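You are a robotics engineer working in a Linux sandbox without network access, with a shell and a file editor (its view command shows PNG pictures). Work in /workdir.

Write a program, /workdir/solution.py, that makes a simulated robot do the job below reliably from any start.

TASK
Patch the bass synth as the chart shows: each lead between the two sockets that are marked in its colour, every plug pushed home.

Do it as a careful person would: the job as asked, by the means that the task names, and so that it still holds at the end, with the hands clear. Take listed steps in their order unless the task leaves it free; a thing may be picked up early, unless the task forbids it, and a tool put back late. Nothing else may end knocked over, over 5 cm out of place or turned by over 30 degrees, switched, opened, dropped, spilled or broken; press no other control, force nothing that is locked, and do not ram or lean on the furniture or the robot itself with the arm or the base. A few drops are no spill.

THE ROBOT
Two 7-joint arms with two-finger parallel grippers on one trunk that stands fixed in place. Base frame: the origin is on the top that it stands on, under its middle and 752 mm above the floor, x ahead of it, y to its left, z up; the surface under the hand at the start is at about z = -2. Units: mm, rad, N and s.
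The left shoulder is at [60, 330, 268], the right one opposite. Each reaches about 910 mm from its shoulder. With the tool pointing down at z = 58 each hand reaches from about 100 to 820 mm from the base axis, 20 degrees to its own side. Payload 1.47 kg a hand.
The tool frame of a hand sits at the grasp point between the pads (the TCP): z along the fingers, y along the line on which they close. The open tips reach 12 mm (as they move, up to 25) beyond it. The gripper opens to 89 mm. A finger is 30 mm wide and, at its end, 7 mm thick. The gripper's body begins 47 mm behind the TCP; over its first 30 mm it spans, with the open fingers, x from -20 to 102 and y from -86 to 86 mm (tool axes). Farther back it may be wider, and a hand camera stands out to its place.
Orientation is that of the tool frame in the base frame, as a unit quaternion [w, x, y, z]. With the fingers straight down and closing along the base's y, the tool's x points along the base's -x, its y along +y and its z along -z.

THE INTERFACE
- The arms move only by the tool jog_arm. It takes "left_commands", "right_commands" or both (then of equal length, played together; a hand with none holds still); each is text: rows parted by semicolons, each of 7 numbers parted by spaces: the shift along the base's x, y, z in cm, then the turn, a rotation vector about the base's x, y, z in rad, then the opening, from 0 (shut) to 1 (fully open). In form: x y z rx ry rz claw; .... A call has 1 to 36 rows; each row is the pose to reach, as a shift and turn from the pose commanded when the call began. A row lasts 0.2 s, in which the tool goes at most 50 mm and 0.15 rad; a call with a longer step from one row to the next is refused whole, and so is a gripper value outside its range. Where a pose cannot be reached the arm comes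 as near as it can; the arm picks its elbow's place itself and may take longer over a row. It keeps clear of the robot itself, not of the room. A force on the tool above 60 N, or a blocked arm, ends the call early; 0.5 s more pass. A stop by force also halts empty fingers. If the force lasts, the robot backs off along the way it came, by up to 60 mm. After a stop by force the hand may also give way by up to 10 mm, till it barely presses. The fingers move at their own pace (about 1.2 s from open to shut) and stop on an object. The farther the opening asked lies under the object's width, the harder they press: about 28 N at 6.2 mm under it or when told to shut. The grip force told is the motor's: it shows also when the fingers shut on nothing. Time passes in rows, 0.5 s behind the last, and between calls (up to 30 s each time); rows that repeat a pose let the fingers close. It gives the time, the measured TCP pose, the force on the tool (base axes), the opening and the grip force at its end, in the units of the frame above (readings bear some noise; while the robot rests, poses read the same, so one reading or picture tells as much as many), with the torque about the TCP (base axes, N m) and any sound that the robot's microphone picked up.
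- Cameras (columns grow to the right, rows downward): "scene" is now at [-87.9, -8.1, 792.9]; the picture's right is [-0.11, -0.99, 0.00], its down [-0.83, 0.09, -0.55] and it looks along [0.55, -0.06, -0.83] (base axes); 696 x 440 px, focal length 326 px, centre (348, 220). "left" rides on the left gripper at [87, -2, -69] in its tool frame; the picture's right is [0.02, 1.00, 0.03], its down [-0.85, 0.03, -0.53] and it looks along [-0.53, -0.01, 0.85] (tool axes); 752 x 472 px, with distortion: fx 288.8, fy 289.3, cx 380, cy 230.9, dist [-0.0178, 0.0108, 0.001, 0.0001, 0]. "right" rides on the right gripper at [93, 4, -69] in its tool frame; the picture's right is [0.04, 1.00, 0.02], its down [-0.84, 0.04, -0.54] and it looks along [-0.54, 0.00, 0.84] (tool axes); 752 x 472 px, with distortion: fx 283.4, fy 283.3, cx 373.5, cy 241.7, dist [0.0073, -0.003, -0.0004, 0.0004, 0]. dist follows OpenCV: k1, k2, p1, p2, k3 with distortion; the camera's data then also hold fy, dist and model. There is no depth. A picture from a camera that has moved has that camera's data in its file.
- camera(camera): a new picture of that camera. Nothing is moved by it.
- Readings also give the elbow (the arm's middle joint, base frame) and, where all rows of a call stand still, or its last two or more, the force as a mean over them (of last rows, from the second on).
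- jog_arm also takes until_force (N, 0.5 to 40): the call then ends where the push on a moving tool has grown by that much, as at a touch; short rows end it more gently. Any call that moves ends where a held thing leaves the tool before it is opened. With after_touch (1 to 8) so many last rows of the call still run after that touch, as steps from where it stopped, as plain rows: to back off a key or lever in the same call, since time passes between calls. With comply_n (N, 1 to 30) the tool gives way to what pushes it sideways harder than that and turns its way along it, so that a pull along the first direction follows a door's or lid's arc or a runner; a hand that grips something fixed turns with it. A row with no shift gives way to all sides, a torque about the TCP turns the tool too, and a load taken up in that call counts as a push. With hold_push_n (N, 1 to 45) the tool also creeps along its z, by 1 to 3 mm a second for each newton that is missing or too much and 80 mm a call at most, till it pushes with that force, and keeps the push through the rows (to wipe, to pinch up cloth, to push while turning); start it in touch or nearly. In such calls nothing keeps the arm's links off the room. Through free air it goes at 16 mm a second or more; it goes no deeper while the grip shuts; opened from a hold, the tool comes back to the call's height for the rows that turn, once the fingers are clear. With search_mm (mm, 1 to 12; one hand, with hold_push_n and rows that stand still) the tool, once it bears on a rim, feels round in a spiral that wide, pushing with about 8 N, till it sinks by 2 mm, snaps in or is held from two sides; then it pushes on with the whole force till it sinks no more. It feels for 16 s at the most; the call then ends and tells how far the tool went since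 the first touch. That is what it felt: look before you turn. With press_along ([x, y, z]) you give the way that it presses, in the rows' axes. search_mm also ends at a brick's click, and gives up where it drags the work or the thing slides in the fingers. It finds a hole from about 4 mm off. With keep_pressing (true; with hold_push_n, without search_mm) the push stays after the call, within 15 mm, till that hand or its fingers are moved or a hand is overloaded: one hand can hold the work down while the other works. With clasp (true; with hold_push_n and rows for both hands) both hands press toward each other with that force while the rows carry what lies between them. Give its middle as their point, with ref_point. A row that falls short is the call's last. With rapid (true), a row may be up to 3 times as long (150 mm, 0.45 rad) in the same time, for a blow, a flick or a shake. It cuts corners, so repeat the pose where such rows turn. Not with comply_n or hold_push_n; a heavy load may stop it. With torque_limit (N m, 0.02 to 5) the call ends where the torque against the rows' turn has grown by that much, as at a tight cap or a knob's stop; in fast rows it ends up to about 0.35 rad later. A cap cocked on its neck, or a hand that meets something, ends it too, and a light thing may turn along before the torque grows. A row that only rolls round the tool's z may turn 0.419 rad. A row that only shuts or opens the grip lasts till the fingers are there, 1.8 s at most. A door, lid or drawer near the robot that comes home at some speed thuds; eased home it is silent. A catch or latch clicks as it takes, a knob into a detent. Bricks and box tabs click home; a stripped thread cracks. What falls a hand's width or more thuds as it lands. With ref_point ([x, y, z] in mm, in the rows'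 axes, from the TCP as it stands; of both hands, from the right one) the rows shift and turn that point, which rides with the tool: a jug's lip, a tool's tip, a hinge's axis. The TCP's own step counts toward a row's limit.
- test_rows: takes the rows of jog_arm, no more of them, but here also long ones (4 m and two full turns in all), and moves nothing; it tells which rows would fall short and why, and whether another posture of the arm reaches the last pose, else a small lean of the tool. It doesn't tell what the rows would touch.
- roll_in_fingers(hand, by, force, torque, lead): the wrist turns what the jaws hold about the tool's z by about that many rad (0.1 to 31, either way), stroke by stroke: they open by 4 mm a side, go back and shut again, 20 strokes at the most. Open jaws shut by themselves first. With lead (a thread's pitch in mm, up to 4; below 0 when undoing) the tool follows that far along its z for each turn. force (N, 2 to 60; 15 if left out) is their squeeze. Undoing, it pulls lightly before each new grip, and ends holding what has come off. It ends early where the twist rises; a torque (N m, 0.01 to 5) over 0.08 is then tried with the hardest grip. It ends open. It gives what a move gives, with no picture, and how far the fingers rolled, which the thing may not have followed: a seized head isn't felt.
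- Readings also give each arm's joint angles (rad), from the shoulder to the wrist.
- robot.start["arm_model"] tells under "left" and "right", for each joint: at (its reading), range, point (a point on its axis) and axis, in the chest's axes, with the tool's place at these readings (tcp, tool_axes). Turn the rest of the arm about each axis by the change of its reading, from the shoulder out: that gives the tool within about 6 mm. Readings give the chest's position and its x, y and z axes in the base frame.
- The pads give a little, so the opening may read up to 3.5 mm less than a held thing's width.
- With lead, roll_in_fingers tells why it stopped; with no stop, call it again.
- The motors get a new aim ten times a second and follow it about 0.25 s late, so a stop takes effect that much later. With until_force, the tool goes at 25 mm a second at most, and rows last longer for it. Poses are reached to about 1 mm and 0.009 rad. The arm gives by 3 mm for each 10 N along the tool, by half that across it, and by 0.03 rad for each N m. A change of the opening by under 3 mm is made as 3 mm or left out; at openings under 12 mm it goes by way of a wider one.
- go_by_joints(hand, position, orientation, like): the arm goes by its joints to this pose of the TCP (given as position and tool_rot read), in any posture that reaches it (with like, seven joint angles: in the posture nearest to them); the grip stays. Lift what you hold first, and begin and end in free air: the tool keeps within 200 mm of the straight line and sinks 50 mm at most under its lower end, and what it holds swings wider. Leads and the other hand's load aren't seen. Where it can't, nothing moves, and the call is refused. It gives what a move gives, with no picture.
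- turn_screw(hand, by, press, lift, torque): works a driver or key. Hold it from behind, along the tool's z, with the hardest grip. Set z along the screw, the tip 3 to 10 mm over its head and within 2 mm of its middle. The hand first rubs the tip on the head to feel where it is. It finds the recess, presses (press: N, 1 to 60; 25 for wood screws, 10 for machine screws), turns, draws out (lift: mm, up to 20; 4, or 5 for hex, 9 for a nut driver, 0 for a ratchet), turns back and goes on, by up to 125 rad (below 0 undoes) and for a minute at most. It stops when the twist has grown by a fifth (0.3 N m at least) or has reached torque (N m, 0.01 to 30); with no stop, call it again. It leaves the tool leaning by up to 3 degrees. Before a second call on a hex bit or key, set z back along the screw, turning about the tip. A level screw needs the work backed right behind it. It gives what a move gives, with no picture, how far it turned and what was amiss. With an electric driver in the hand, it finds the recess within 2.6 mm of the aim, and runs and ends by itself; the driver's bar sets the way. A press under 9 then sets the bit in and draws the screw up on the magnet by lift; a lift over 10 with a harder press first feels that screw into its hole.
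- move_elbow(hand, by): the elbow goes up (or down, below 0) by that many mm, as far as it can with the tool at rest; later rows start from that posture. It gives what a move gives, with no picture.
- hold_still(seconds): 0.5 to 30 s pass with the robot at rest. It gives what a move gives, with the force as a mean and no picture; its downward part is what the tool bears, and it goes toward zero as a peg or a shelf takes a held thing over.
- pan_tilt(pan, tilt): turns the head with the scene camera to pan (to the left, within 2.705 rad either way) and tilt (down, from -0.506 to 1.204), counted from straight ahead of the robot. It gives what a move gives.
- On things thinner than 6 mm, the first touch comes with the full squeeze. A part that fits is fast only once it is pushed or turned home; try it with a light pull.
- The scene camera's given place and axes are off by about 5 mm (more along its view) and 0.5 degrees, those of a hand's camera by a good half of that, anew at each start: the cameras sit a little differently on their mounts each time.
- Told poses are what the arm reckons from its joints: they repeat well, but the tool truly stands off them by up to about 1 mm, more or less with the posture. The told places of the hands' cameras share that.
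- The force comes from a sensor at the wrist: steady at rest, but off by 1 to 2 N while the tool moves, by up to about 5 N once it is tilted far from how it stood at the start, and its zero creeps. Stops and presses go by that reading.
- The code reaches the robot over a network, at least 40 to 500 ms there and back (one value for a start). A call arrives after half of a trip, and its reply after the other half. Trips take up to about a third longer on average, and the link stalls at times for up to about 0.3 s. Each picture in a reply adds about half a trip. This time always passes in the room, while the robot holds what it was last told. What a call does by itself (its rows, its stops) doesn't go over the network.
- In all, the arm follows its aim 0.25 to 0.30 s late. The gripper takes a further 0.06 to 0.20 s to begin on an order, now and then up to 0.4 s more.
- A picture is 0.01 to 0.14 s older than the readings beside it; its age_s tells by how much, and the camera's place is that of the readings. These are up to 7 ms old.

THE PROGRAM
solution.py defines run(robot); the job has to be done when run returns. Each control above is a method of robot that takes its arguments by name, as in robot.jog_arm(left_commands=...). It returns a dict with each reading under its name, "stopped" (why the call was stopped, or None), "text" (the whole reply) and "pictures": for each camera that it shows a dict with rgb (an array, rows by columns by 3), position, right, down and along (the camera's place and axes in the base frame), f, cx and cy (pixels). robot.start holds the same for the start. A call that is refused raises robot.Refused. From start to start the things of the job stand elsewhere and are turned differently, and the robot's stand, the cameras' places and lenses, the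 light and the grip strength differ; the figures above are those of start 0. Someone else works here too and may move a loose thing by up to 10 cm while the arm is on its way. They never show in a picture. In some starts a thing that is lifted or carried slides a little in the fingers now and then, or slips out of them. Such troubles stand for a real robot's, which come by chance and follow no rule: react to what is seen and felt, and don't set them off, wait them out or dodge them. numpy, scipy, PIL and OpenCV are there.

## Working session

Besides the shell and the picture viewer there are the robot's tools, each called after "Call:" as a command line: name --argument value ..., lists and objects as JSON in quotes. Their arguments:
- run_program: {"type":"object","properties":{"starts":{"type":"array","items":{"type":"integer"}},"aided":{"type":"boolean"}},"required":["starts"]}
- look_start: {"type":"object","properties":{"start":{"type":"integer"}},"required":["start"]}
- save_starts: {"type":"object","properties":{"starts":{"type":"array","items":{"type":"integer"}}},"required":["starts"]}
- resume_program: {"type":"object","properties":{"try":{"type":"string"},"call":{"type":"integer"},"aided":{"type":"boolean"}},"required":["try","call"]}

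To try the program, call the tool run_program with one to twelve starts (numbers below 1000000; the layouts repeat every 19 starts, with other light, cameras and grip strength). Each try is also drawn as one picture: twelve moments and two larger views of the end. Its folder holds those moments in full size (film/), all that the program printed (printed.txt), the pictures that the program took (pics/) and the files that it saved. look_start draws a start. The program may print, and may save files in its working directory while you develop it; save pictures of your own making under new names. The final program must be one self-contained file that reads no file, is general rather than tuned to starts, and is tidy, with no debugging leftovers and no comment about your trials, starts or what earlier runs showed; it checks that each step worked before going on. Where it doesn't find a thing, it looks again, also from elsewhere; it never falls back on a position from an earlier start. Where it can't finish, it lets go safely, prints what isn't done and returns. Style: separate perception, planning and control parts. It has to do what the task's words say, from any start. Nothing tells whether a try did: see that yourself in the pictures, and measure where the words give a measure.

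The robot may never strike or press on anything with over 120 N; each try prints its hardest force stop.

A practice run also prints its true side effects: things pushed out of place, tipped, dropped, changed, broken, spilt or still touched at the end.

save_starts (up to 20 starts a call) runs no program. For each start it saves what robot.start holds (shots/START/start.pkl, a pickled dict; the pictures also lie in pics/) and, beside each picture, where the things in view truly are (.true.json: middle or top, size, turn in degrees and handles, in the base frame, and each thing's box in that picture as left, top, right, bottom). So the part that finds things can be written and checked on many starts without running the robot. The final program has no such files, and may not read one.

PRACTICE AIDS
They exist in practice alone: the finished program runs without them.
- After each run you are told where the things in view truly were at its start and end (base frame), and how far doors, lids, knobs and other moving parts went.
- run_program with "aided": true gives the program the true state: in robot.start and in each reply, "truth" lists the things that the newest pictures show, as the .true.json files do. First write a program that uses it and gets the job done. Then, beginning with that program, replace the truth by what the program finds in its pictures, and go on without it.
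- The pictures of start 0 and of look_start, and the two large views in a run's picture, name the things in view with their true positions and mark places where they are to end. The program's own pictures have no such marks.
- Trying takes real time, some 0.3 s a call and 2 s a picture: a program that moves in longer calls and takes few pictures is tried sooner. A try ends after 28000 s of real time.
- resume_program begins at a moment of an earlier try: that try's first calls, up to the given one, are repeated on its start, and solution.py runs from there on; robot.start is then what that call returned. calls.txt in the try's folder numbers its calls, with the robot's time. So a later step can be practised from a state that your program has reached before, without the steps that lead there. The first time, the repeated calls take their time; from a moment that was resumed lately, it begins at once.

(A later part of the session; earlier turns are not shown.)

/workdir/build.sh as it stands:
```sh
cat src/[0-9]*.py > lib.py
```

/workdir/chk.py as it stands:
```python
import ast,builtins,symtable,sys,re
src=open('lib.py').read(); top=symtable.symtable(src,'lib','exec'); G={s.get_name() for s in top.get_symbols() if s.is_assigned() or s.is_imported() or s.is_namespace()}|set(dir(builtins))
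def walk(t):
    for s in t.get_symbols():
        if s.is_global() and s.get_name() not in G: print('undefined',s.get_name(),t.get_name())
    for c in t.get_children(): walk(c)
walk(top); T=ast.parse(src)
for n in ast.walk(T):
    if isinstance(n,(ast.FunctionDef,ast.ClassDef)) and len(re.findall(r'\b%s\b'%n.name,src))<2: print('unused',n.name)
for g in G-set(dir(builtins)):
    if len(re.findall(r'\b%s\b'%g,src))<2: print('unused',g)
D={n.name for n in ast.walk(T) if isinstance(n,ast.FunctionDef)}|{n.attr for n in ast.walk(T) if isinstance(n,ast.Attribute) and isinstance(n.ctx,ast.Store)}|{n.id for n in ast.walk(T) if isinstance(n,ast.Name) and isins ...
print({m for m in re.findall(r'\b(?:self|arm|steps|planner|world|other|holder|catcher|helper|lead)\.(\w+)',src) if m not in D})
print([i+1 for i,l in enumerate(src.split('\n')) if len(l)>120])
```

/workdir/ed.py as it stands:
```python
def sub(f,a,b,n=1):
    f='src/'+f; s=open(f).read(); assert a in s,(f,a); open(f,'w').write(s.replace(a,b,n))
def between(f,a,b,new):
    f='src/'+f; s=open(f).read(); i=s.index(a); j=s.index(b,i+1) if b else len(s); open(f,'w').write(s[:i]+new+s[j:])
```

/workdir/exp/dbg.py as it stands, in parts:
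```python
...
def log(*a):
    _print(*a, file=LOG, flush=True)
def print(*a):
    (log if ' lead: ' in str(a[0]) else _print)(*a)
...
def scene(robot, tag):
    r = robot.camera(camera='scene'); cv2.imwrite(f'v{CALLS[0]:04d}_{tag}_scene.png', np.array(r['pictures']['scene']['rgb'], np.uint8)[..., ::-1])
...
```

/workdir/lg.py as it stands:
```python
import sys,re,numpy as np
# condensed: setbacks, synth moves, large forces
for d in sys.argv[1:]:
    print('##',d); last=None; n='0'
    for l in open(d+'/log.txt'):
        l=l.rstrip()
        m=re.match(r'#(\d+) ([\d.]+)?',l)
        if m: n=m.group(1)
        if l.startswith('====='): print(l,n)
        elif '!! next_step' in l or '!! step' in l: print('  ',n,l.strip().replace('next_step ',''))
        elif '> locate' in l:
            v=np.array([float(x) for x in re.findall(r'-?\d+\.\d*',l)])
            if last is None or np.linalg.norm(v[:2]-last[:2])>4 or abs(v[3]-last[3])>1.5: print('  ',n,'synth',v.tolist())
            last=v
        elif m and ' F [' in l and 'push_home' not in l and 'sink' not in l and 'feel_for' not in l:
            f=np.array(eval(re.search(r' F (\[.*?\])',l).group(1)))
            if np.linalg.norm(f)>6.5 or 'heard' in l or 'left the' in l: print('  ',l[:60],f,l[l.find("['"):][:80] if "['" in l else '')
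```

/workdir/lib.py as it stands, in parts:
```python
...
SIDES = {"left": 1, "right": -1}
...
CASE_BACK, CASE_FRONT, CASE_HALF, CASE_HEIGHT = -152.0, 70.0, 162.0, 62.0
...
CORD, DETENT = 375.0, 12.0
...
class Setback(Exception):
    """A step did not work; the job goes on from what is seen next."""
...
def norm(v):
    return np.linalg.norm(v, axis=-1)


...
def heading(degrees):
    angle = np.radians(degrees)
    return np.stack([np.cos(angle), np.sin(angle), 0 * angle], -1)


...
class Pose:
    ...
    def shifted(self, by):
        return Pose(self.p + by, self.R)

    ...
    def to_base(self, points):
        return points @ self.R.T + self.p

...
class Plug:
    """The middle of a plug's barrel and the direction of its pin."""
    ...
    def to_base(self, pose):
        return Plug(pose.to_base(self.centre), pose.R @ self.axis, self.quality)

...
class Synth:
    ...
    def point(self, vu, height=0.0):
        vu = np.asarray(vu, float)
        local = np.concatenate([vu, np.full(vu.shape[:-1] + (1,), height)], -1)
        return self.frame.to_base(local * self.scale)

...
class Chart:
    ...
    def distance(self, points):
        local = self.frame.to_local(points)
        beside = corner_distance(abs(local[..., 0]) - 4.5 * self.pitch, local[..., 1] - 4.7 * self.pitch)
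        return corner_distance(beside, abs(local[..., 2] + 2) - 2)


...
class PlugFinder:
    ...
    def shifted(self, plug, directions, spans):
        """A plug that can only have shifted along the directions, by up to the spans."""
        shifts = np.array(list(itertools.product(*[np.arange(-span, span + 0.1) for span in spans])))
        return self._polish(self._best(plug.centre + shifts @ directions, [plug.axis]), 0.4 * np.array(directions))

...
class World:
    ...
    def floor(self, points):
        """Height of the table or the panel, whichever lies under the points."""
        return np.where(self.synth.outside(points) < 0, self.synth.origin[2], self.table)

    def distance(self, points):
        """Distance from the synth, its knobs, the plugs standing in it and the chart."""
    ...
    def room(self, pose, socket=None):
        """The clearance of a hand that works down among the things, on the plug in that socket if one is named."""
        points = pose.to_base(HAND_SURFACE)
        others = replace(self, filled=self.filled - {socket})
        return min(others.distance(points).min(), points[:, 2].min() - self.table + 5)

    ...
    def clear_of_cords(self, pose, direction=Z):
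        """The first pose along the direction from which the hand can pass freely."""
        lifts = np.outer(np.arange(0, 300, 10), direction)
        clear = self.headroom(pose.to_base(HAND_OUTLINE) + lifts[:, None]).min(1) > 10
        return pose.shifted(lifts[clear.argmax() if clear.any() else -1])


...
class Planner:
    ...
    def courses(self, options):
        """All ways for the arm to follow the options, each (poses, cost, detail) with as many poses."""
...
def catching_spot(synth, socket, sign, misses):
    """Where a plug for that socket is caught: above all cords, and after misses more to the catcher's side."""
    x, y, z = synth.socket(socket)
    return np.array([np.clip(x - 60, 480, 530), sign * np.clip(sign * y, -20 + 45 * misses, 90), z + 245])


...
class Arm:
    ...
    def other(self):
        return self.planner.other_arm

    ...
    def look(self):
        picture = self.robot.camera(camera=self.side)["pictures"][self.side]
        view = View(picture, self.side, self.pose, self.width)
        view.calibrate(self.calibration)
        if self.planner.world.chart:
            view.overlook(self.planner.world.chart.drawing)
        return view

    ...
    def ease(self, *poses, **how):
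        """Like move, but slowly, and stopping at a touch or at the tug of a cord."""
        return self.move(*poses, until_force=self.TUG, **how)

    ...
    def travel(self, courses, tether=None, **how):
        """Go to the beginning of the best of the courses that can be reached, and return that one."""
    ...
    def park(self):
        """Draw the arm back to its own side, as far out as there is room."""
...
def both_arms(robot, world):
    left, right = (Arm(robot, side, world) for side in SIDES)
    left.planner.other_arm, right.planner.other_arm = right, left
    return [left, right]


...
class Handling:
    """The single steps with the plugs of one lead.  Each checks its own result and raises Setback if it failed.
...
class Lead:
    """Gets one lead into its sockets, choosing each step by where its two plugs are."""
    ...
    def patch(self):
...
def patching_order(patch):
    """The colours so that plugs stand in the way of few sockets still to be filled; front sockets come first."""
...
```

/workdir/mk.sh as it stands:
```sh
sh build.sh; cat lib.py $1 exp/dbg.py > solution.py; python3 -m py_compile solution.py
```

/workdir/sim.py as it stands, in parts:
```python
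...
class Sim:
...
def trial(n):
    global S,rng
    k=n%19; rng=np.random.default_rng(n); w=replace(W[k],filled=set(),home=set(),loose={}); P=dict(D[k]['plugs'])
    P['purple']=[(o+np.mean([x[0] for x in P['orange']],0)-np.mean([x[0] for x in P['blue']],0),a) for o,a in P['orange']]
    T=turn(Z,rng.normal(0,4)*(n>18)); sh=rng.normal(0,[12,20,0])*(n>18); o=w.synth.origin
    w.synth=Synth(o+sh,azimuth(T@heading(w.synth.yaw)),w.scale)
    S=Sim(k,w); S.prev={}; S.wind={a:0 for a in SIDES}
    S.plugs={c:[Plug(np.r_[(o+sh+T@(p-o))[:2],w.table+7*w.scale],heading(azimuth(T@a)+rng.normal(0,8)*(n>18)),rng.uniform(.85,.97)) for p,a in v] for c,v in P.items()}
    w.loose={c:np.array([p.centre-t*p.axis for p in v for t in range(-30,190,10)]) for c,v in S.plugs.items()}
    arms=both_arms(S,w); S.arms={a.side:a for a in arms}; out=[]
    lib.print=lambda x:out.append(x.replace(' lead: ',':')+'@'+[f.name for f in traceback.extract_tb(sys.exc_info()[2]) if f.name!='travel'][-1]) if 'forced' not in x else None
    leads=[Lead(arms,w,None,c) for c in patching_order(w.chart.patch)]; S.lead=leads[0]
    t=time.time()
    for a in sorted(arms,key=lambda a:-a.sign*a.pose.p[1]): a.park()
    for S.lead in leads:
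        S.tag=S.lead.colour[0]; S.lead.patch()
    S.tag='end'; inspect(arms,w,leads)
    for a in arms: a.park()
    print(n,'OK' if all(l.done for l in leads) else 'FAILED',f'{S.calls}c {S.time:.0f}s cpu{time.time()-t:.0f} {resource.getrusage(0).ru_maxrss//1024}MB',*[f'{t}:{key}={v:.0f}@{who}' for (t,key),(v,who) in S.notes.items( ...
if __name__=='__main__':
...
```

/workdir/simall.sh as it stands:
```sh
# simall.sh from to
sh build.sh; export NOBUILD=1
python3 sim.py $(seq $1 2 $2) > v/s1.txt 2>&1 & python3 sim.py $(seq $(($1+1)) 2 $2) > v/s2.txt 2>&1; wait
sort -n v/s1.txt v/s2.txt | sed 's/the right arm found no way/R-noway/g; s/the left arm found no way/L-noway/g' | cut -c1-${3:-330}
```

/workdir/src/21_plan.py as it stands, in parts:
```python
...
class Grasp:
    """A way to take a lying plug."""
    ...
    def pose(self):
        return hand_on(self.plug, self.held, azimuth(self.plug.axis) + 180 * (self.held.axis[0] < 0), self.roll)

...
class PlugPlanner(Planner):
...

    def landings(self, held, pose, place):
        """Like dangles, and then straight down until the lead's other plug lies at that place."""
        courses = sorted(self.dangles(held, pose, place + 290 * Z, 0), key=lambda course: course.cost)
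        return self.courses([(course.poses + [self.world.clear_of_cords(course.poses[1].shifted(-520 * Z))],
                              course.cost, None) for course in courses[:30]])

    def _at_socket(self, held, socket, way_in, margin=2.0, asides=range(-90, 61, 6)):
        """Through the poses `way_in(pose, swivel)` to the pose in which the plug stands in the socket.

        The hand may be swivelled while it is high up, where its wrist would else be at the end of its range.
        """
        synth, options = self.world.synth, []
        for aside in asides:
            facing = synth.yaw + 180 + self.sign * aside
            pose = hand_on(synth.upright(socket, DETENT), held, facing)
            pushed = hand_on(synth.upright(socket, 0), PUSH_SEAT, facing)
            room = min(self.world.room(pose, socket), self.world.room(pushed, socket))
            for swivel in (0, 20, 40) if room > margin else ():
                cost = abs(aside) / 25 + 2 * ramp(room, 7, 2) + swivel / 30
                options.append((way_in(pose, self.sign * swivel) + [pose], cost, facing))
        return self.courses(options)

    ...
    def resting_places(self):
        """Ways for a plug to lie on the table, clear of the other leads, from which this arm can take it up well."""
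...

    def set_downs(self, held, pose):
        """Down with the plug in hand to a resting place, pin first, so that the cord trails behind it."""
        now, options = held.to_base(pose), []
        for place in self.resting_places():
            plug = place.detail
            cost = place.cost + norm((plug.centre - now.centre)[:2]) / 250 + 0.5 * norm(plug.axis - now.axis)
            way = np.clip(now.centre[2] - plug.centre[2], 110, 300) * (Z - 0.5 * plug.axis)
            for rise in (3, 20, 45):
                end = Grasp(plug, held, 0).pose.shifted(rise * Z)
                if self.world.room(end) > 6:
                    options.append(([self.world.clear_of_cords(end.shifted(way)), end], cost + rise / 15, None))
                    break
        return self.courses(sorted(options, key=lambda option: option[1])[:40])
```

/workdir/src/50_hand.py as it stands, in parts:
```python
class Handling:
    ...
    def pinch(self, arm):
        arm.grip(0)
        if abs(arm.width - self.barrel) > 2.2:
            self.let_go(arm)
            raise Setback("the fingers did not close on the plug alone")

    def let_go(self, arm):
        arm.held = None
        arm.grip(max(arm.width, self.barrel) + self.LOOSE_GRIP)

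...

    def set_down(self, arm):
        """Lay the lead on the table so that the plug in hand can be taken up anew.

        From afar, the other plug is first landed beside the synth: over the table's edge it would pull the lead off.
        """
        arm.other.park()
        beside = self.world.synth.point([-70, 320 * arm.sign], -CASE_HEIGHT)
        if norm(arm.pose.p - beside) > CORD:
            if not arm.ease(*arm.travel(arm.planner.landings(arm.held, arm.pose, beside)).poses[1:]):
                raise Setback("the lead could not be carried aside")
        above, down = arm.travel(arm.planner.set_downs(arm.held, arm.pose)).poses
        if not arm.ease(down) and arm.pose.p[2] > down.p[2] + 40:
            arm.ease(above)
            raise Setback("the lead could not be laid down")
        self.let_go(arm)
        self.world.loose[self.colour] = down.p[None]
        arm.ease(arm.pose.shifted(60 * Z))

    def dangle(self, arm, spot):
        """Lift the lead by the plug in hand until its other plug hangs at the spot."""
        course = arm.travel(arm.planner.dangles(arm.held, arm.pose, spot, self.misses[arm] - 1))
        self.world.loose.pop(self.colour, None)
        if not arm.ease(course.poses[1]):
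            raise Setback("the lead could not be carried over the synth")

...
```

```bash
cd /workdir && cat > e.py <<'EOF'
from ed import *
between('21_plan.py','    def landings(self','    def _at_socket(self','')
between('21_plan.py','    def set_downs(self',None,'''    def set_downs(self, held, pose, landing=None):
        """Down with the plug in hand to a resting place, pin first, so that the cord trails behind it.

        If the lead hangs over a landing, its other plug is first lowered onto that.
        """
        now, options = held.to_base(pose), []
        for place in self.resting_places():
            plug = place.detail
            cost = place.cost + norm((plug.centre - now.centre)[:2]) / 250 + 0.5 * norm(plug.axis - now.axis)
            ways = [] if landing is None else [landing - plug.centre + 75 * plug.axis + 330 * Z]
            ways.append(np.clip(now.centre[2] - plug.centre[2], 110, 180) * (Z - 0.5 * plug.axis))
            for rise in (3, 20, 45):
                end = Grasp(plug, held, 0).pose.shifted(rise * Z)
                if self.world.room(end) > 6:
                    poses = [self.world.clear_of_cords(end.shifted(way)) for way in ways] + [end]
                    options.append((poses, cost + rise / 15, None))
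                    break
        return self.courses(sorted(options, key=lambda option: option[1])[:40])
''')
between('50_hand.py','    def set_down(self','        self.let_go(arm)','''    def set_down(self, arm):
        """Lay the lead on the table so that the plug in hand can be taken up anew.

        From afar, the other plug is first landed beside the synth: over the table's edge it would pull the lead off.
        """
        arm.other.park()
        landing = self.world.synth.point([-70, 320 * arm.sign], -CASE_HEIGHT)
        if afar := norm(arm.pose.p - landing) > CORD:
            self.dangle(arm, landing + 290 * Z)
        *over, above, down = arm.travel(arm.planner.set_downs(arm.held, arm.pose, landing if afar else None)).poses
        if not arm.ease(above, down) and arm.pose.p[2] > down.p[2] + 40:
            arm.ease(above)
            raise Setback("the lead could not be laid down")
''')
sub('50_hand.py','*over, above, down =','*_, above, down =')
EOF
python3 e.py; time MISS=3 sh simall.sh 0 18 900 | sed 's/=-1@set_down//g; s/setdown//g; s/ end u[0-9]*//g'
```

```text
0 OK 604c 2195s cpu27 110MB y:(v-49 u314) p:(v-57 u322) g:(v-51 u311) o:(v-47 u330) b:(v-47 u330) r:(v-51 u311)
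1 OK 611c 2179s cpu36 135MB y:(v-35 u312) p:(v-45 u340) g:(v-56 u319) o:(v-42 u341) b:(v-49 u338) r:(v-56 u319)
2 OK 621c 2207s cpu26 110MB y:(v-123 u232) y:(v-51 u306) p:(v-45 u307) g:(v-50 u304) o:(v-45 u307) b:(v-45 u307) r:(v-86 u370) r:(v-50 u304)
3 OK 614c 2214s cpu37 135MB y:(v-52 u321) p:(v-67 u321) g:(v-57 u326) o:(v-58 u322) b:(v-65 u322) r:(v-57 u326)
4 OK 623c 2283s cpu38 136MB y:hand=-3@pick_up y:(v-64 u237) y:(v-33 u341) p:(v-22 u342) g:(v-35 u345) o:(v-65 u290) b:(v-66 u291) r:(v-33 u341)
5 OK 613c 2222s cpu26 135MB y:(v-51 u340) p:(v-61 u328) g:(v-53 u340) o:(v-60 u330) b:(v-64 u330) r:(v-53 u341)
6 OK 601c 2266s cpu35 136MB y:(v-53 u346) p:(v-31 u336) g:(v-32 u337) o:(v-31 u336) b:(v41 u279) r:(v-53 u346)
7 OK 610c 2234s cpu29 135MB y:(v-50 u348) p:(v-50 u341) g:(v-50 u348) o:(v-50 u342) b:(v-50 u342) r:(v-50 u348)
8 OK 582c 2169s cpu32 137MB y:(v-44 u323) p:(v-69 u269) g:(v-43 u325) o:(v-49 u329) o:housing=-11@insert b:(v-4 u314) r:(v-42 u325)
9 OK 589c 2188s cpu31 137MB y:(v-9 u346) p:(v-62 u308) g:(v-42 u329) o:(v-60 u309) b:(v-60 u309) r:(v-50 u315)
10 OK 617c 2223s cpu28 137MB y:(v-55 u345) p:(v-81 u328) g:(v-55 u343) o:(v-53 u329) b:(v-53 u329) r:(v-54 u343)
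11 OK 621c 2300s cpu52 140MB y:(v-85 u255) p:(v-61 u328) g:(v-84 u258) o:(v-58 u325) b:(v-39 u325) r:(v-67 u276) [red:L-noway@hand_over]x4
12 OK 585c 2201s cpu36 137MB y:(v-33 u359) p:(v-48 u362) g:(v-54 u346) o:(v-48 u362) b:(v-48 u362) r:(v-78 u288)
13 OK 596c 2115s cpu27 140MB y:(v-59 u314) p:(v-42 u297) g:(v-58 u313) o:(v-38 u296) b:(v-37 u303) r:(v-58 u313)
14 OK 571c 2108s cpu32 137MB y:(v-7 u339) p:(v-45 u312) g:(v-49 u318) o:(v-45 u311) b:(v-45 u312) r:(v-77 u255)
15 OK 593c 2117s cpu33 140MB y:(v-53 u311) p:(v-46 u308) g:(v-61 u298) o:(v-46 u309) b:(v-46 u309) r:(v-61 u298)
16 OK 587c 2179s cpu39 142MB y:(v-8 u306) p:(v-54 u320) g:(v-8 u310) o:(v-32 u314) b:(v-39 u321) r:(v-0 u286) [red:L-noway@hand_over]x1
17 OK 614c 2224s cpu25 140MB y:(v-114 u263) y:(v-55 u347) p:(v-68 u325) g:(v-55 u347) o:(v-51 u328) b:(v-51 u329) r:(v-54 u346)
18 OK 619c 2259s cpu24 142MB y:(v-52 u336) p:(v-71 u303) g:(v-52 u339) o:(v-65 u316) b:(v-65 u316) r:(v-53 u336)
real	5m18.157s
user	10m8.434s
sys	0m1.014s
```

```bash
cd /workdir && cat > sim4.py <<'EOF'
"""Dry run: a lead that lies on or around the synth is taken in any grip and laid down."""
from sim import *
import sim
def one(n):
    k=n%19; rng=sim.rng=np.random.default_rng(n); w=replace(W[k],filled=set(),home=set(),loose={})
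    S=sim.S=Sim(k,w); S.prev={}; S.wind={a:0 for a in SIDES}
    order=patching_order(w.chart.patch); m=rng.integers(6); c=order[m]
    w.filled={s for o in order[:m] for s in w.chart.patch[o]}; w.home=set(w.filled)
    while True:
        vu=rng.uniform([-200,-300],[130,300]); p=w.synth.point(vu); p[2]=w.floor(p)+7*w.scale; a=heading(rng.uniform(0,360))
        if w.distance(p+np.outer([-20,0,30],a)).min()>9: break
    S.plugs={c:[Plug(p,a,.9)]}
    arms=both_arms(S,w); S.arms={a.side:a for a in arms}; out=[]
    lib.print=lambda x:out.append(x.split(' lead: ')[1]+'@'+[f.name for f in traceback.extract_tb(sys.exc_info()[2]) if f.name!='travel'][-1])
    S.lead=Lead(arms,w,None,c); S.tag=''
    for a_ in sorted(arms,key=lambda a:-a.sign*a.pose.p[1]): a_.park()
    S.lead.patch()
    print(n,'OK' if S.lead.done else 'FAILED',m,vu.round(),f'{S.calls}c',*[f'{key}={v:.0f}@{who}' for (t,key),(v,who) in S.notes.items()],*[f'[{x}]x{out.count(x)}' for x in dict.fromkeys(out)],flush=True)
for n in map(int,sys.argv[1:]): one(n)
EOF
sh build.sh; export NOBUILD=1; time (seq 0 75 | xargs -P2 -n38 python3 sim4.py 2>&1 | sort -n | sed 's/=-1@set_down//g; s/setdown//g; s/ end u[0-9]*//g' | cut -c1-220)
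```

```text
0 OK 5 [-111. -275.] 72c (v-110 u274)
1 OK 2 [ 114. -214.] 73c (v112 u210)
2 FAILED 5 [-101.  189.] 69c [no plug shows that a hand can take@find_loose_plug]x2
3 OK 4 [-103. -299.] 72c (v-105 u303)
4 OK 4 [-31. 286.] 58c
5 OK 4 [67.  9.] 78c (v-62 u308)
6 OK 2 [126.  80.] 57c
7 FAILED 5 [ 96. 165.] 68c [no plug shows that a hand can take@find_loose_plug]x2
8 OK 4 [ 126. -109.] 84c (v23 u323)
9 OK 2 [ 36. 249.] 52c
10 OK 4 [-131.  197.] 72c hand=-0@pick_up (v-136 u204)
11 OK 0 [-35.  61.] 52c
12 OK 3 [ 112. -186.] 53c
13 FAILED 5 [-106.  188.] 75c [no plug shows that a hand can take@find_loose_plug]x2
14 FAILED 0 [-81. 122.] 62c [no plug shows that a hand can take@find_loose_plug]x2
15 OK 5 [ 69. -93.] 74c (v-56 u305)
16 OK 3 [ -58. -244.] 54c
17 OK 4 [-147.   35.] 78c (v-2 u310)
18 OK 5 [120.  38.] 78c (v-64 u325)
19 OK 3 [ 106. -136.] 75c (v-69 u323)
20 OK 5 [ -48. -227.] 78c (v69 u219)
21 OK 1 [  8. 288.] 70c (v8 u271)
22 OK 4 [-134. -247.] 69c (v-136 u250)
23 OK 0 [  12. -223.] 56c
24 OK 2 [-14.  42.] 73c (v-64 u320)
25 OK 3 [-200. -170.] 84c hand=-1@pick_up (v-51 u267)
26 OK 5 [-123. -259.] 69c (v-127 u268)
27 OK 0 [ -96. -227.] 80c (v4 u298)
28 OK 3 [114.  20.] 73c (v-48 u299)
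29 OK 5 [-157. -288.] 60c
30 OK 0 [ -58. -245.] 68c (v-55 u230)
31 OK 3 [  24. -276.] 52c
32 OK 5 [ 27. 283.] 57c
33 OK 5 [-12. 245.] 69c (v-12 u233)
34 FAILED 0 [  88. -154.] 67c [no plug shows that a hand can take@find_loose_plug]x2
35 OK 0 [-49. 261.] 53c
36 OK 2 [-69. 236.] 70c (v-71 u245)
37 OK 0 [  18. -259.] 77c (v19 u267)
38 OK 1 [ 108. -276.] 71c (v107 u275)
39 OK 5 [ -22. -218.] 53c
40 OK 3 [ 29. 265.] 55c
41 OK 3 [  53. -224.] 72c (v54 u227)
42 OK 0 [-55. 215.] 55c
43 OK 3 [-186. -288.] 77c (v-192 u298)
44 FAILED 4 [-146.  214.] 79c [no plug shows that a hand can take@find_loose_plug]x2
45 OK 5 [  7. 204.] 80c (v-82 u295)
46 OK 3 [ 108. -249.] 75c (v-39 u315)
47 OK 0 [ 49. -21.] 51c hand=-1@pick_up
48 OK 0 [-3.  8.] 51c
49 OK 0 [ -4. -65.] 51c
50 OK 4 [126. -62.] 79c hand=-0@pick_up (v-56 u329)
51 OK 2 [100. 175.] 73c (v93 u162)
52 FAILED 5 [-11.  12.] 62c [no plug shows that a hand can take@find_loose_plug]x2
53 OK 4 [ 28. 299.] 54c
54 OK 1 [ -29. -252.] 71c (v-27 u239)
55 FAILED 5 [  87. -169.] 71c [no plug shows that a hand can take@find_loose_plug]x2
56 OK 2 [-194.  288.] 57c
57 OK 0 [-45. 205.] 78c (v-45 u203)
58 FAILED 3 [  90. -154.] 74c [no plug shows that a hand can take@find_loose_plug]x2
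59 OK 4 [  73. -230.] 72c (v68 u216)
60 OK 1 [-191. -267.] 75c (v-194 u271)
61 OK 2 [ 55. 103.] 53c
62 OK 2 [ 29. 256.] 68c (v30 u265)
63 OK 2 [ 127. -182.] 91c (v-13 u280)
64 OK 3 [ -27. -261.] 50c
65 OK 1 [-29. -75.] 51c housing=-15@back_out
66 OK 5 [  29. -256.] 77c (v28 u253)
67 FAILED 4 [ -3. -41.] 70c [no plug shows that a hand can take@find_loose_plug]x2
68 OK 2 [122. 116.] 72c (v-56 u294)
69 OK 0 [-26. 219.] 54c
70 OK 3 [-195.  -93.] 74c (v-181 u87)
71 OK 5 [-133. -273.] 75c (v-126 u259)
72 OK 5 [-198. -161.] 75c (v-185 u151)
73 FAILED 4 [-100. -139.] 65c [no plug shows that a hand can take@find_loose_plug]x2
74 OK 1 [-28. 106.] 50c
75 OK 3 [-149.   99.] 71c (v-155 u102)
real	2m14.030s
user	4m10.933s
sys	0m0.487s
```

```bash
cd /workdir && cat > exp/e13.py <<'EOF'

_ho=Handling.hand_over
def hand_over(self,holder,socket):
    if not hasattr(self,'forced'):
        self.forced=True; holder.other.park(); self.misses[holder]=1+len(self.world.filled)//2%3
        self.dangle(holder,catching_spot(self.world.synth,socket,holder.other.sign,len(self.world.filled)//2%3))
        self.misses[holder]=3; log('   !! TEST lay down'); return
    _ho(self,holder,socket)
Handling.hand_over=hand_over
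_sd=Handling.set_down
def set_down(self,arm):
    _sd(self,arm); arm.rise(); arm.look(); scene(arm.robot,'laid')
Handling.set_down=set_down
EOF
sh mk.sh exp/e13.py; python3 chk.py; awk 'length>120' lib.py
```

```text
set()
[]
```

Call:
run_program --starts '[3012,3006,3008,3020,3011,3004]'

```text
start 3012: the program ran to its end; ended at 2623 s after 1133 calls; force stops 0; side effects: none; picture: runs/030_start3012/film.png
truly, at the start (base frame, mm): red patch lead middle [503.0, -422.0, -5.0]; red jack plug middle [375.0, -448.0, -1.0], turned -90.0 degrees; red jack plug middle [375.0, -405.0, -1.0], turned -93.0 degrees; yellow patch lead middle [555.0, -246.0, -5.0]; yellow jack plug middle [426.0, -267.0, -1.0], turned -92.0 degrees; yellow jack plug middle [427.0, -224.0, -1.0], turned -95.0 degrees; green patch lead middle [541.0, -304.0, -3.0]; green jack plug middle [416.0, -343.0, -1.0], turned -84.0 degrees; green jack plug middle [412.0, -303.0, -1.0], turned -84.0 degrees; blue patch lead middle [340.0, 411.0, -4.0]; blue jack plug middle [330.0, 282.0, -1.0], turned -15.0 degrees; blue jack plug middle [287.0, 292.0, -1.0], turned -19.0 degrees; orange patch lead middle [388.0, 380.0, -3.0]; orange jack plug middle [426.0, 255.0, -1.0], turned 6.0 degrees; orange jack plug middle [385.0, 251.0, -1.0], turned 6.0 degrees; purple patch lead middle [517.0, 382.0, -5.0]
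truly, at the end (base frame, mm): red patch lead middle [518.0, -84.0, 182.0]; red jack plug middle [508.0, -4.0, 62.0], turned -67.0 degrees; red jack plug middle [531.0, -126.0, 62.0], turned 59.0 degrees; yellow patch lead middle [603.0, -92.0, 181.0]; yellow jack plug middle [575.0, -33.0, 61.0], turned -43.0 degrees; yellow jack plug middle [590.0, -115.0, 61.0], turned 45.0 degrees; green patch lead middle [534.0, -24.0, 181.0]; green jack plug middle [559.0, 48.0, 61.0], turned -105.0 degrees; green jack plug middle [516.0, -45.0, 61.0], turned 61.0 degrees; blue patch lead middle [570.0, 88.0, 163.0]; blue jack plug middle [544.0, 129.0, 61.0], turned 75.0 degrees; blue jack plug middle [493.0, 77.0, 61.0], turned 143.0 degrees; orange patch lead middle [532.0, 42.0, 184.0]; orange jack plug middle [552.0, 88.0, 61.0], turned -85.0 degrees; orange jack plug middle [501.0, 37.0, 61.0], turned 7.0 degrees; purple patch lead middle [573.0, -44.0, 164.0]
All leads are patched.
real 5661 s, cpu 56 s, 257 MB

start 3006: the program ran to its end; ended at 2892 s after 1205 calls; force stops 0; side effects: none; picture: runs/030_start3006/film.png
truly, at the start (base frame, mm): red patch lead middle [549.0, -273.0, -4.0]; red jack plug middle [435.0, -338.0, 0.0], turned -72.0 degrees; red jack plug middle [422.0, -299.0, 0.0], turned -73.0 degrees; yellow patch lead middle [539.0, -126.0, -4.0]; yellow jack plug middle [409.0, -143.0, 0.0], turned -94.0 degrees; yellow jack plug middle [412.0, -102.0, 0.0], turned -95.0 degrees; green patch lead middle [592.0, -179.0, -1.0]; green jack plug middle [468.0, -223.0, 0.0], turned -82.0 degrees; green jack plug middle [463.0, -183.0, 0.0], turned -83.0 degrees; blue patch lead middle [390.0, 464.0, -4.0]; blue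 jack plug middle [393.0, 333.0, 0.0], turned -10.0 degrees; blue jack plug middle [352.0, 340.0, 0.0], turned -11.0 degrees; orange patch lead middle [446.0, 495.0, -2.0]; orange jack plug middle [473.0, 367.0, 0.0], turned 0.0 degrees; orange jack plug middle [432.0, 366.0, 0.0], turned 0.0 degrees; purple patch lead middle [522.0, 482.0, -3.0]
truly, at the end (base frame, mm): red patch lead middle [486.0, 12.0, 181.0]; red jack plug middle [474.0, 90.0, 63.0], turned -32.0 degrees; red jack plug middle [463.0, -35.0, 63.0], turned 35.0 degrees; yellow patch lead middle [587.0, 6.0, 159.0]; yellow jack plug middle [523.0, -41.0, 63.0], turned 8.0 degrees; yellow jack plug middle [531.0, 42.0, 63.0], turned -15.0 degrees; green patch lead middle [535.0, 85.0, 182.0]; green jack plug middle [470.0, 48.0, 63.0], turned 18.0 degrees; green jack plug middle [538.0, 126.0, 63.0], turned -20.0 degrees; blue patch lead middle [501.0, 245.0, 130.0]; blue jack plug middle [482.0, 173.0, 63.0], turned 164.0 degrees; blue jack plug middle [546.0, 209.0, 63.0], turned 89.0 degrees; orange patch lead middle [540.0, 130.0, 183.0]; orange jack plug middle [478.0, 131.0, 63.0], turned -28.0 degrees; orange jack plug middle [542.0, 167.0, 63.0], turned -101.0 degrees; purple patch lead middle [517.0, 51.0, 159.0]
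All leads are patched.
real 6182 s, cpu 63 s, 249 MB

start 3008: the program ran to its end; ended at 2504 s after 983 calls; force stops 0; side effects: none; picture: runs/030_start3008/film.png
truly, at the start (base frame, mm): red patch lead middle [469.0, -263.0, -2.0]; red jack plug middle [357.0, -331.0, 1.0], turned -70.0 degrees; red jack plug middle [343.0, -292.0, 1.0], turned -71.0 degrees; yellow patch lead middle [529.0, -124.0, -3.0]; yellow jack plug middle [403.0, -156.0, 1.0], turned -87.0 degrees; yellow jack plug middle [400.0, -115.0, 1.0], turned -89.0 degrees; green patch lead middle [519.0, -184.0, -2.0]; green jack plug middle [398.0, -233.0, 1.0], turned -80.0 degrees; green jack plug middle [391.0, -192.0, 1.0], turned -80.0 degrees; blue patch lead middle [270.0, 518.0, -3.0]; blue jack plug middle [331.0, 403.0, 1.0], turned 17.0 degrees; blue jack plug middle [292.0, 391.0, 1.0], turned 15.0 degrees; orange patch lead middle [378.0, 492.0, -3.0]; orange jack plug middle [415.0, 366.0, 1.0], turned 5.0 degrees; orange jack plug middle [373.0, 363.0, 1.0], turned 3.0 degrees; purple patch lead middle [510.0, 491.0, -3.0]
truly, at the end (base frame, mm): red patch lead middle [514.0, 52.0, 171.0]; red jack plug middle [490.0, -4.0, 63.0], turned 67.0 degrees; red jack plug middle [447.0, 113.0, 63.0], turned -26.0 degrees; yellow patch lead middle [542.0, 43.0, 189.0]; yellow jack plug middle [517.0, 95.0, 63.0], turned -119.0 degrees; yellow jack plug middle [546.0, 17.0, 63.0], turned 122.0 degrees; green patch lead middle [534.0, 142.0, 147.0]; green jack plug middle [461.0, 74.0, 63.0], turned 34.0 degrees; green jack plug middle [488.0, 172.0, 63.0], turned 7.0 degrees; blue patch lead middle [416.0, 252.0, 177.0]; blue jack plug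 middle [459.0, 250.0, 63.0], turned -86.0 degrees; blue jack plug middle [417.0, 190.0, 63.0], turned -3.0 degrees; orange patch lead middle [483.0, 186.0, 185.0]; orange jack plug middle [432.0, 151.0, 63.0], turned -15.0 degrees; orange jack plug middle [474.0, 211.0, 63.0], turned -79.0 degrees; purple patch lead middle [504.0, 110.0, 132.0]
All leads are patched.
real 5462 s, cpu 54 s, 249 MB

start 3020: the program ran to its end; ended at 2630 s after 1065 calls; force stops 0; side effects: none; picture: runs/030_start3020/film.png
truly, at the start (base frame, mm): red patch lead middle [491.0, -263.0, 0.0]; red jack plug middle [386.0, -340.0, 2.0], turned -64.0 degrees; red jack plug middle [368.0, -305.0, 2.0], turned -64.0 degrees; yellow patch lead middle [522.0, -152.0, -2.0]; yellow jack plug middle [395.0, -182.0, 2.0], turned -88.0 degrees; yellow jack plug middle [393.0, -139.0, 2.0], turned -91.0 degrees; green patch lead middle [514.0, -221.0, 0.0]; green jack plug middle [387.0, -252.0, 2.0], turned -89.0 degrees; green jack plug middle [386.0, -209.0, 2.0], turned -92.0 degrees; blue patch lead middle [310.0, 501.0, -2.0]; blue jack plug middle [362.0, 381.0, 2.0], turned 12.0 degrees; blue jack plug middle [321.0, 372.0, 2.0], turned 9.0 degrees; orange patch lead middle [414.0, 472.0, -2.0]; orange jack plug middle [444.0, 345.0, 2.0], turned 2.0 degrees; orange jack plug middle [401.0, 343.0, 2.0], turned -1.0 degrees; purple patch lead middle [572.0, 475.0, -2.0]
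truly, at the end (base frame, mm): red patch lead middle [509.0, 8.0, 184.0]; red jack plug middle [489.0, 84.0, 64.0], turned -39.0 degrees; red jack plug middle [506.0, -40.0, 64.0], turned 50.0 degrees; yellow patch lead middle [577.0, -13.0, 186.0]; yellow jack plug middle [554.0, 51.0, 64.0], turned -161.0 degrees; yellow jack plug middle [565.0, -32.0, 64.0], turned 146.0 degrees; green patch lead middle [460.0, 103.0, 95.0]; green jack plug middle [495.0, 42.0, 64.0], turned 165.0 degrees; green jack plug middle [543.0, 133.0, 64.0], turned 131.0 degrees; blue patch lead middle [491.0, 237.0, 99.0]; blue jack plug middle [532.0, 215.0, 64.0], turned -68.0 degrees; blue jack plug middle [478.0, 166.0, 64.0], turned -36.0 degrees; orange patch lead middle [492.0, 201.0, 93.0]; orange jack plug middle [538.0, 174.0, 64.0], turned -70.0 degrees; orange jack plug middle [484.0, 125.0, 64.0], turned -35.0 degrees; purple patch lead middle [564.0, -22.0, 168.0]
All leads are patched.
real 6036 s, cpu 47 s, 249 MB

start 3011: the program ran to its end; ended at 3014 s after 1442 calls; force stops 0; side effects: none; picture: runs/030_start3011/film.png
truly, at the start (base frame, mm): red patch lead middle [425.0, -356.0, 0.0]; red jack plug middle [313.0, -419.0, 3.0], turned -69.0 degrees; red jack plug middle [298.0, -382.0, 3.0], turned -69.0 degrees; yellow patch lead middle [506.0, -272.0, 1.0]; yellow jack plug middle [381.0, -236.0, 3.0], turned -121.0 degrees; yellow jack plug middle [402.0, -200.0, 3.0], turned -122.0 degrees; green patch lead middle [520.0, -319.0, 1.0]; green jack plug middle [392.0, -328.0, 3.0], turned -98.0 degrees; green jack plug middle [396.0, -290.0, 3.0], turned -96.0 degrees; blue patch lead middle [350.0, 341.0, 0.0]; blue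 jack plug middle [401.0, 223.0, 3.0], turned 12.0 degrees; blue jack plug middle [360.0, 214.0, 3.0], turned 9.0 degrees; orange patch lead middle [471.0, 388.0, 0.0]; orange jack plug middle [484.0, 260.0, 3.0], turned -6.0 degrees; orange jack plug middle [444.0, 264.0, 3.0], turned -7.0 degrees; purple patch lead middle [553.0, 380.0, 0.0]
truly, at the end (base frame, mm): red patch lead middle [512.0, -77.0, 180.0]; red jack plug middle [521.0, -12.0, 63.0], turned -77.0 degrees; red jack plug middle [503.0, -129.0, 63.0], turned 77.0 degrees; yellow patch lead middle [566.0, -126.0, 183.0]; yellow jack plug middle [572.0, -60.0, 63.0], turned -88.0 degrees; yellow jack plug middle [560.0, -138.0, 63.0], turned 70.0 degrees; green patch lead middle [599.0, -46.0, 158.0]; green jack plug middle [516.0, -51.0, 63.0], turned 14.0 degrees; green jack plug middle [584.0, 18.0, 63.0], turned -33.0 degrees; blue patch lead middle [599.0, 65.0, 172.0]; blue jack plug middle [534.0, 66.0, 63.0], turned -52.0 degrees; blue jack plug middle [597.0, 96.0, 63.0], turned -99.0 degrees; orange patch lead middle [588.0, 30.0, 182.0]; orange jack plug middle [528.0, 27.0, 63.0], turned -42.0 degrees; orange jack plug middle [590.0, 57.0, 63.0], turned -97.0 degrees; purple patch lead middle [566.0, -40.0, 115.0]
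All leads are patched.
real 6194 s, cpu 75 s, 257 MB

start 3004: the program ran to its end; ended at 2371 s after 1037 calls; force stops 0; side effects: none; picture: runs/030_start3004/film.png
truly, at the start (base frame, mm): red patch lead middle [632.0, -335.0, -2.0]; red jack plug middle [507.0, -357.0, 2.0], turned -92.0 degrees; red jack plug middle [508.0, -315.0, 2.0], turned -94.0 degrees; yellow patch lead middle [579.0, -130.0, 6.0]; yellow jack plug middle [463.0, -183.0, 2.0], turned -76.0 degrees; yellow jack plug middle [454.0, -145.0, 2.0], turned -76.0 degrees; green patch lead middle [547.0, -247.0, -2.0]; green jack plug middle [425.0, -286.0, 2.0], turned -84.0 degrees; green jack plug middle [421.0, -244.0, 2.0], turned -86.0 degrees; blue patch lead middle [355.0, 400.0, -2.0]; blue jack plug middle [379.0, 275.0, 2.0], turned -1.0 degrees; blue jack plug middle [337.0, 275.0, 2.0], turned -4.0 degrees; orange patch lead middle [428.0, 443.0, -2.0]; orange jack plug middle [451.0, 318.0, 2.0], turned -2.0 degrees; orange jack plug middle [409.0, 319.0, 2.0], turned -3.0 degrees; purple patch lead middle [596.0, 445.0, -2.0]
truly, at the end (base frame, mm): red patch lead middle [596.0, 14.0, 168.0]; red jack plug middle [559.0, -55.0, 58.0], turned 31.0 degrees; red jack plug middle [551.0, 57.0, 58.0], turned -23.0 degrees; yellow patch lead middle [661.0, 10.0, 157.0]; yellow jack plug middle [613.0, -52.0, 58.0], turned 28.0 degrees; yellow jack plug middle [608.0, 23.0, 58.0], turned -7.0 degrees; green patch lead middle [626.0, 50.0, 159.0]; green jack plug middle [554.0, 19.0, 58.0], turned 33.0 degrees; green jack plug middle [603.0, 98.0, 58.0], turned -26.0 degrees; blue patch lead middle [597.0, 151.0, 178.0]; blue jack plug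 middle [546.0, 132.0, 58.0], turned -40.0 degrees; blue jack plug middle [598.0, 173.0, 58.0], turned -83.0 degrees; orange patch lead middle [600.0, 114.0, 179.0]; orange jack plug middle [549.0, 94.0, 58.0], turned -40.0 degrees; orange jack plug middle [601.0, 135.0, 58.0], turned -81.0 degrees; purple patch lead middle [629.0, 6.0, 164.0]
All leads are patched.
real 5045 s, cpu 49 s, 249 MB
```

```bash
cd /workdir && cp lib.py solution.py && python3 lg.py runs/030_* | cut -c1-900; for d in runs/030_*; do echo $d; grep -n '!!\|=====' $d/log.txt | grep -v 'TEST' | cut -c1-90 | tr '\n' ';' | sed 's/  */ /g'; echo; done; python3 - <<'EOF'
import cv2,glob,numpy as np
rows=[]
for d in sorted(glob.glob('/workdir/runs/030_*')):
    ims=[cv2.resize(cv2.imread(f)[70:400,70:630],(300,177),interpolation=cv2.INTER_AREA) for f in sorted(glob.glob(d+'/v*_laid_scene.png'))]
    for i in ims: cv2.putText(i,d[-4:],(3,14),0,.5,(0,255,255),1)
    rows+=ims
while len(rows)%6: rows.append(0*rows[0])
cv2.imwrite('/workdir/v/t.jpg',np.vstack([np.hstack(rows[i:i+6]) for i in range(0,len(rows),6)]))
EOF
```

```text
## runs/030_start3004
===== yellow 30
   34 synth [579.4, 59.9, 53.9, 4.0, 0.96]
===== purple 226
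===== green 368
===== orange 506
===== blue 661
===== red 798
## runs/030_start3006
===== yellow 30
   35 synth [503.7, 85.3, 57.4, -5.3, 0.88]
===== purple 203
   411 !! the plug jams
===== green 550
===== orange 702
===== blue 850
===== red 1010
## runs/030_start3008
===== yellow 29
   33 synth [475.5, 122.2, 58.3, 20.3, 0.96]
===== purple 179
   243 !! the right arm found no way
===== green 367
===== orange 531
===== blue 684
===== red 822
## runs/030_start3011
===== yellow 31
   37 synth [550.6, -17.5, 57.6, -9.0, 0.86]
===== purple 207
   261 !! the fingers did not close on the plug alone
   280 !! the fingers did not close on the plug alone
   298 !! the fingers did not close on the plug alone
   316 !! the fingers did not close on the plug alone
===== green 479
===== orange 658
===== blue 878
   929 !! the fingers did not close on the plug alone
   948 !! the fingers did not close on the plug alone
   966 !! the fingers did not close on the plug alone
   984 !! the fingers did not close on the plug alone
   1002 !! the fingers did not close on the plug alone
   1019 !! the fingers did not close on the plug alone
   1036 !! the fingers did not close on the plug alone
   1053 !! the fingers did not close on the plug alone
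   1070 !! the fingers did not close on the plug alone
   1088 !! the fingers did not close on the plug alone
   #1105 2290.7 l grip<pinch<close_on [522.6, 352.0, 34.3] F [0 [ 0.6 -1.6  6.5] 
   1106 !! the fingers did not close on the plug alone
===== red 1234
## runs/030_start3012
===== yellow 31
   36 synth [538.5, 2.2, 56.1, 10.5, 0.94]
===== purple 189
   279 !! no plug hangs under the hand
   313 !! no plug hangs under the hand
   348 !! no plug hangs under the hand
===== green 479
===== orange 647
===== blue 793
===== red 945
## runs/030_start3020
===== yellow 29
   34 synth [518.7, 86.9, 58.7, 7.7, 0.96]
===== purple 192
===== green 414
===== orange 580
===== blue 730
===== red 887
runs/030_start3004
47:===== yellow;284:===== purple;463:===== green;638:===== orange;831:===== blue;1004:===== red;
runs/030_start3006
47:===== yellow;261:===== purple;504: !! next_step the plug jams;649:===== green;838:===== orange;1023:===== blue;1218:===== red;
runs/030_start3008
45:===== yellow;230:===== purple;311: !! travel the right arm found no way;314: !! next_step the right arm found no way;459:===== green;662:===== orange;852:===== blue;1026:===== red;
runs/030_start3011
49:===== yellow;261:===== purple;331: !! next_step the fingers did not close on the plug alone;357: !! next_step the fingers did not close on the plug alone;382: !! next_step the fingers did not close on the plug alone;407: !! next_step the fingers did not close on the plug alone;603:===== green;819:===== orange;1081:===== blue;1147: !! next_step the fingers did not close on the plug alone;1173: !! next_step the fingers did not close on the plug alone;1198: !! next_step the fingers did not close on the plug alone;1223: !! next_step the fingers did not close on the plug alone;1248: !! next_step the fingers did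 not close on the plug alone;1272: !! next_step the fingers did not close on the plug alone;1296: !! next_step the fingers did not close on the plug alone;1320: !! next_step the fingers did not close on the plug alone;1344: !! next_step the fingers did not close on the plug alone;1369: !! next_step the fingers did not close on the plug alone;1394: !! next_step the fingers did not close on the plug alone;1555:===== red;
runs/030_start3012
49:===== yellow;242:===== purple;365: !! next_step no plug hangs under the hand;416: !! next_step no plug hangs under the hand;468: !! next_step no plug hangs under the hand;627:===== green;832:===== orange;1014:===== blue;1202:===== red;
runs/030_start3020
46:===== yellow;244:===== purple;502:===== green;705:===== orange;892:===== blue;1085:===== red;
```

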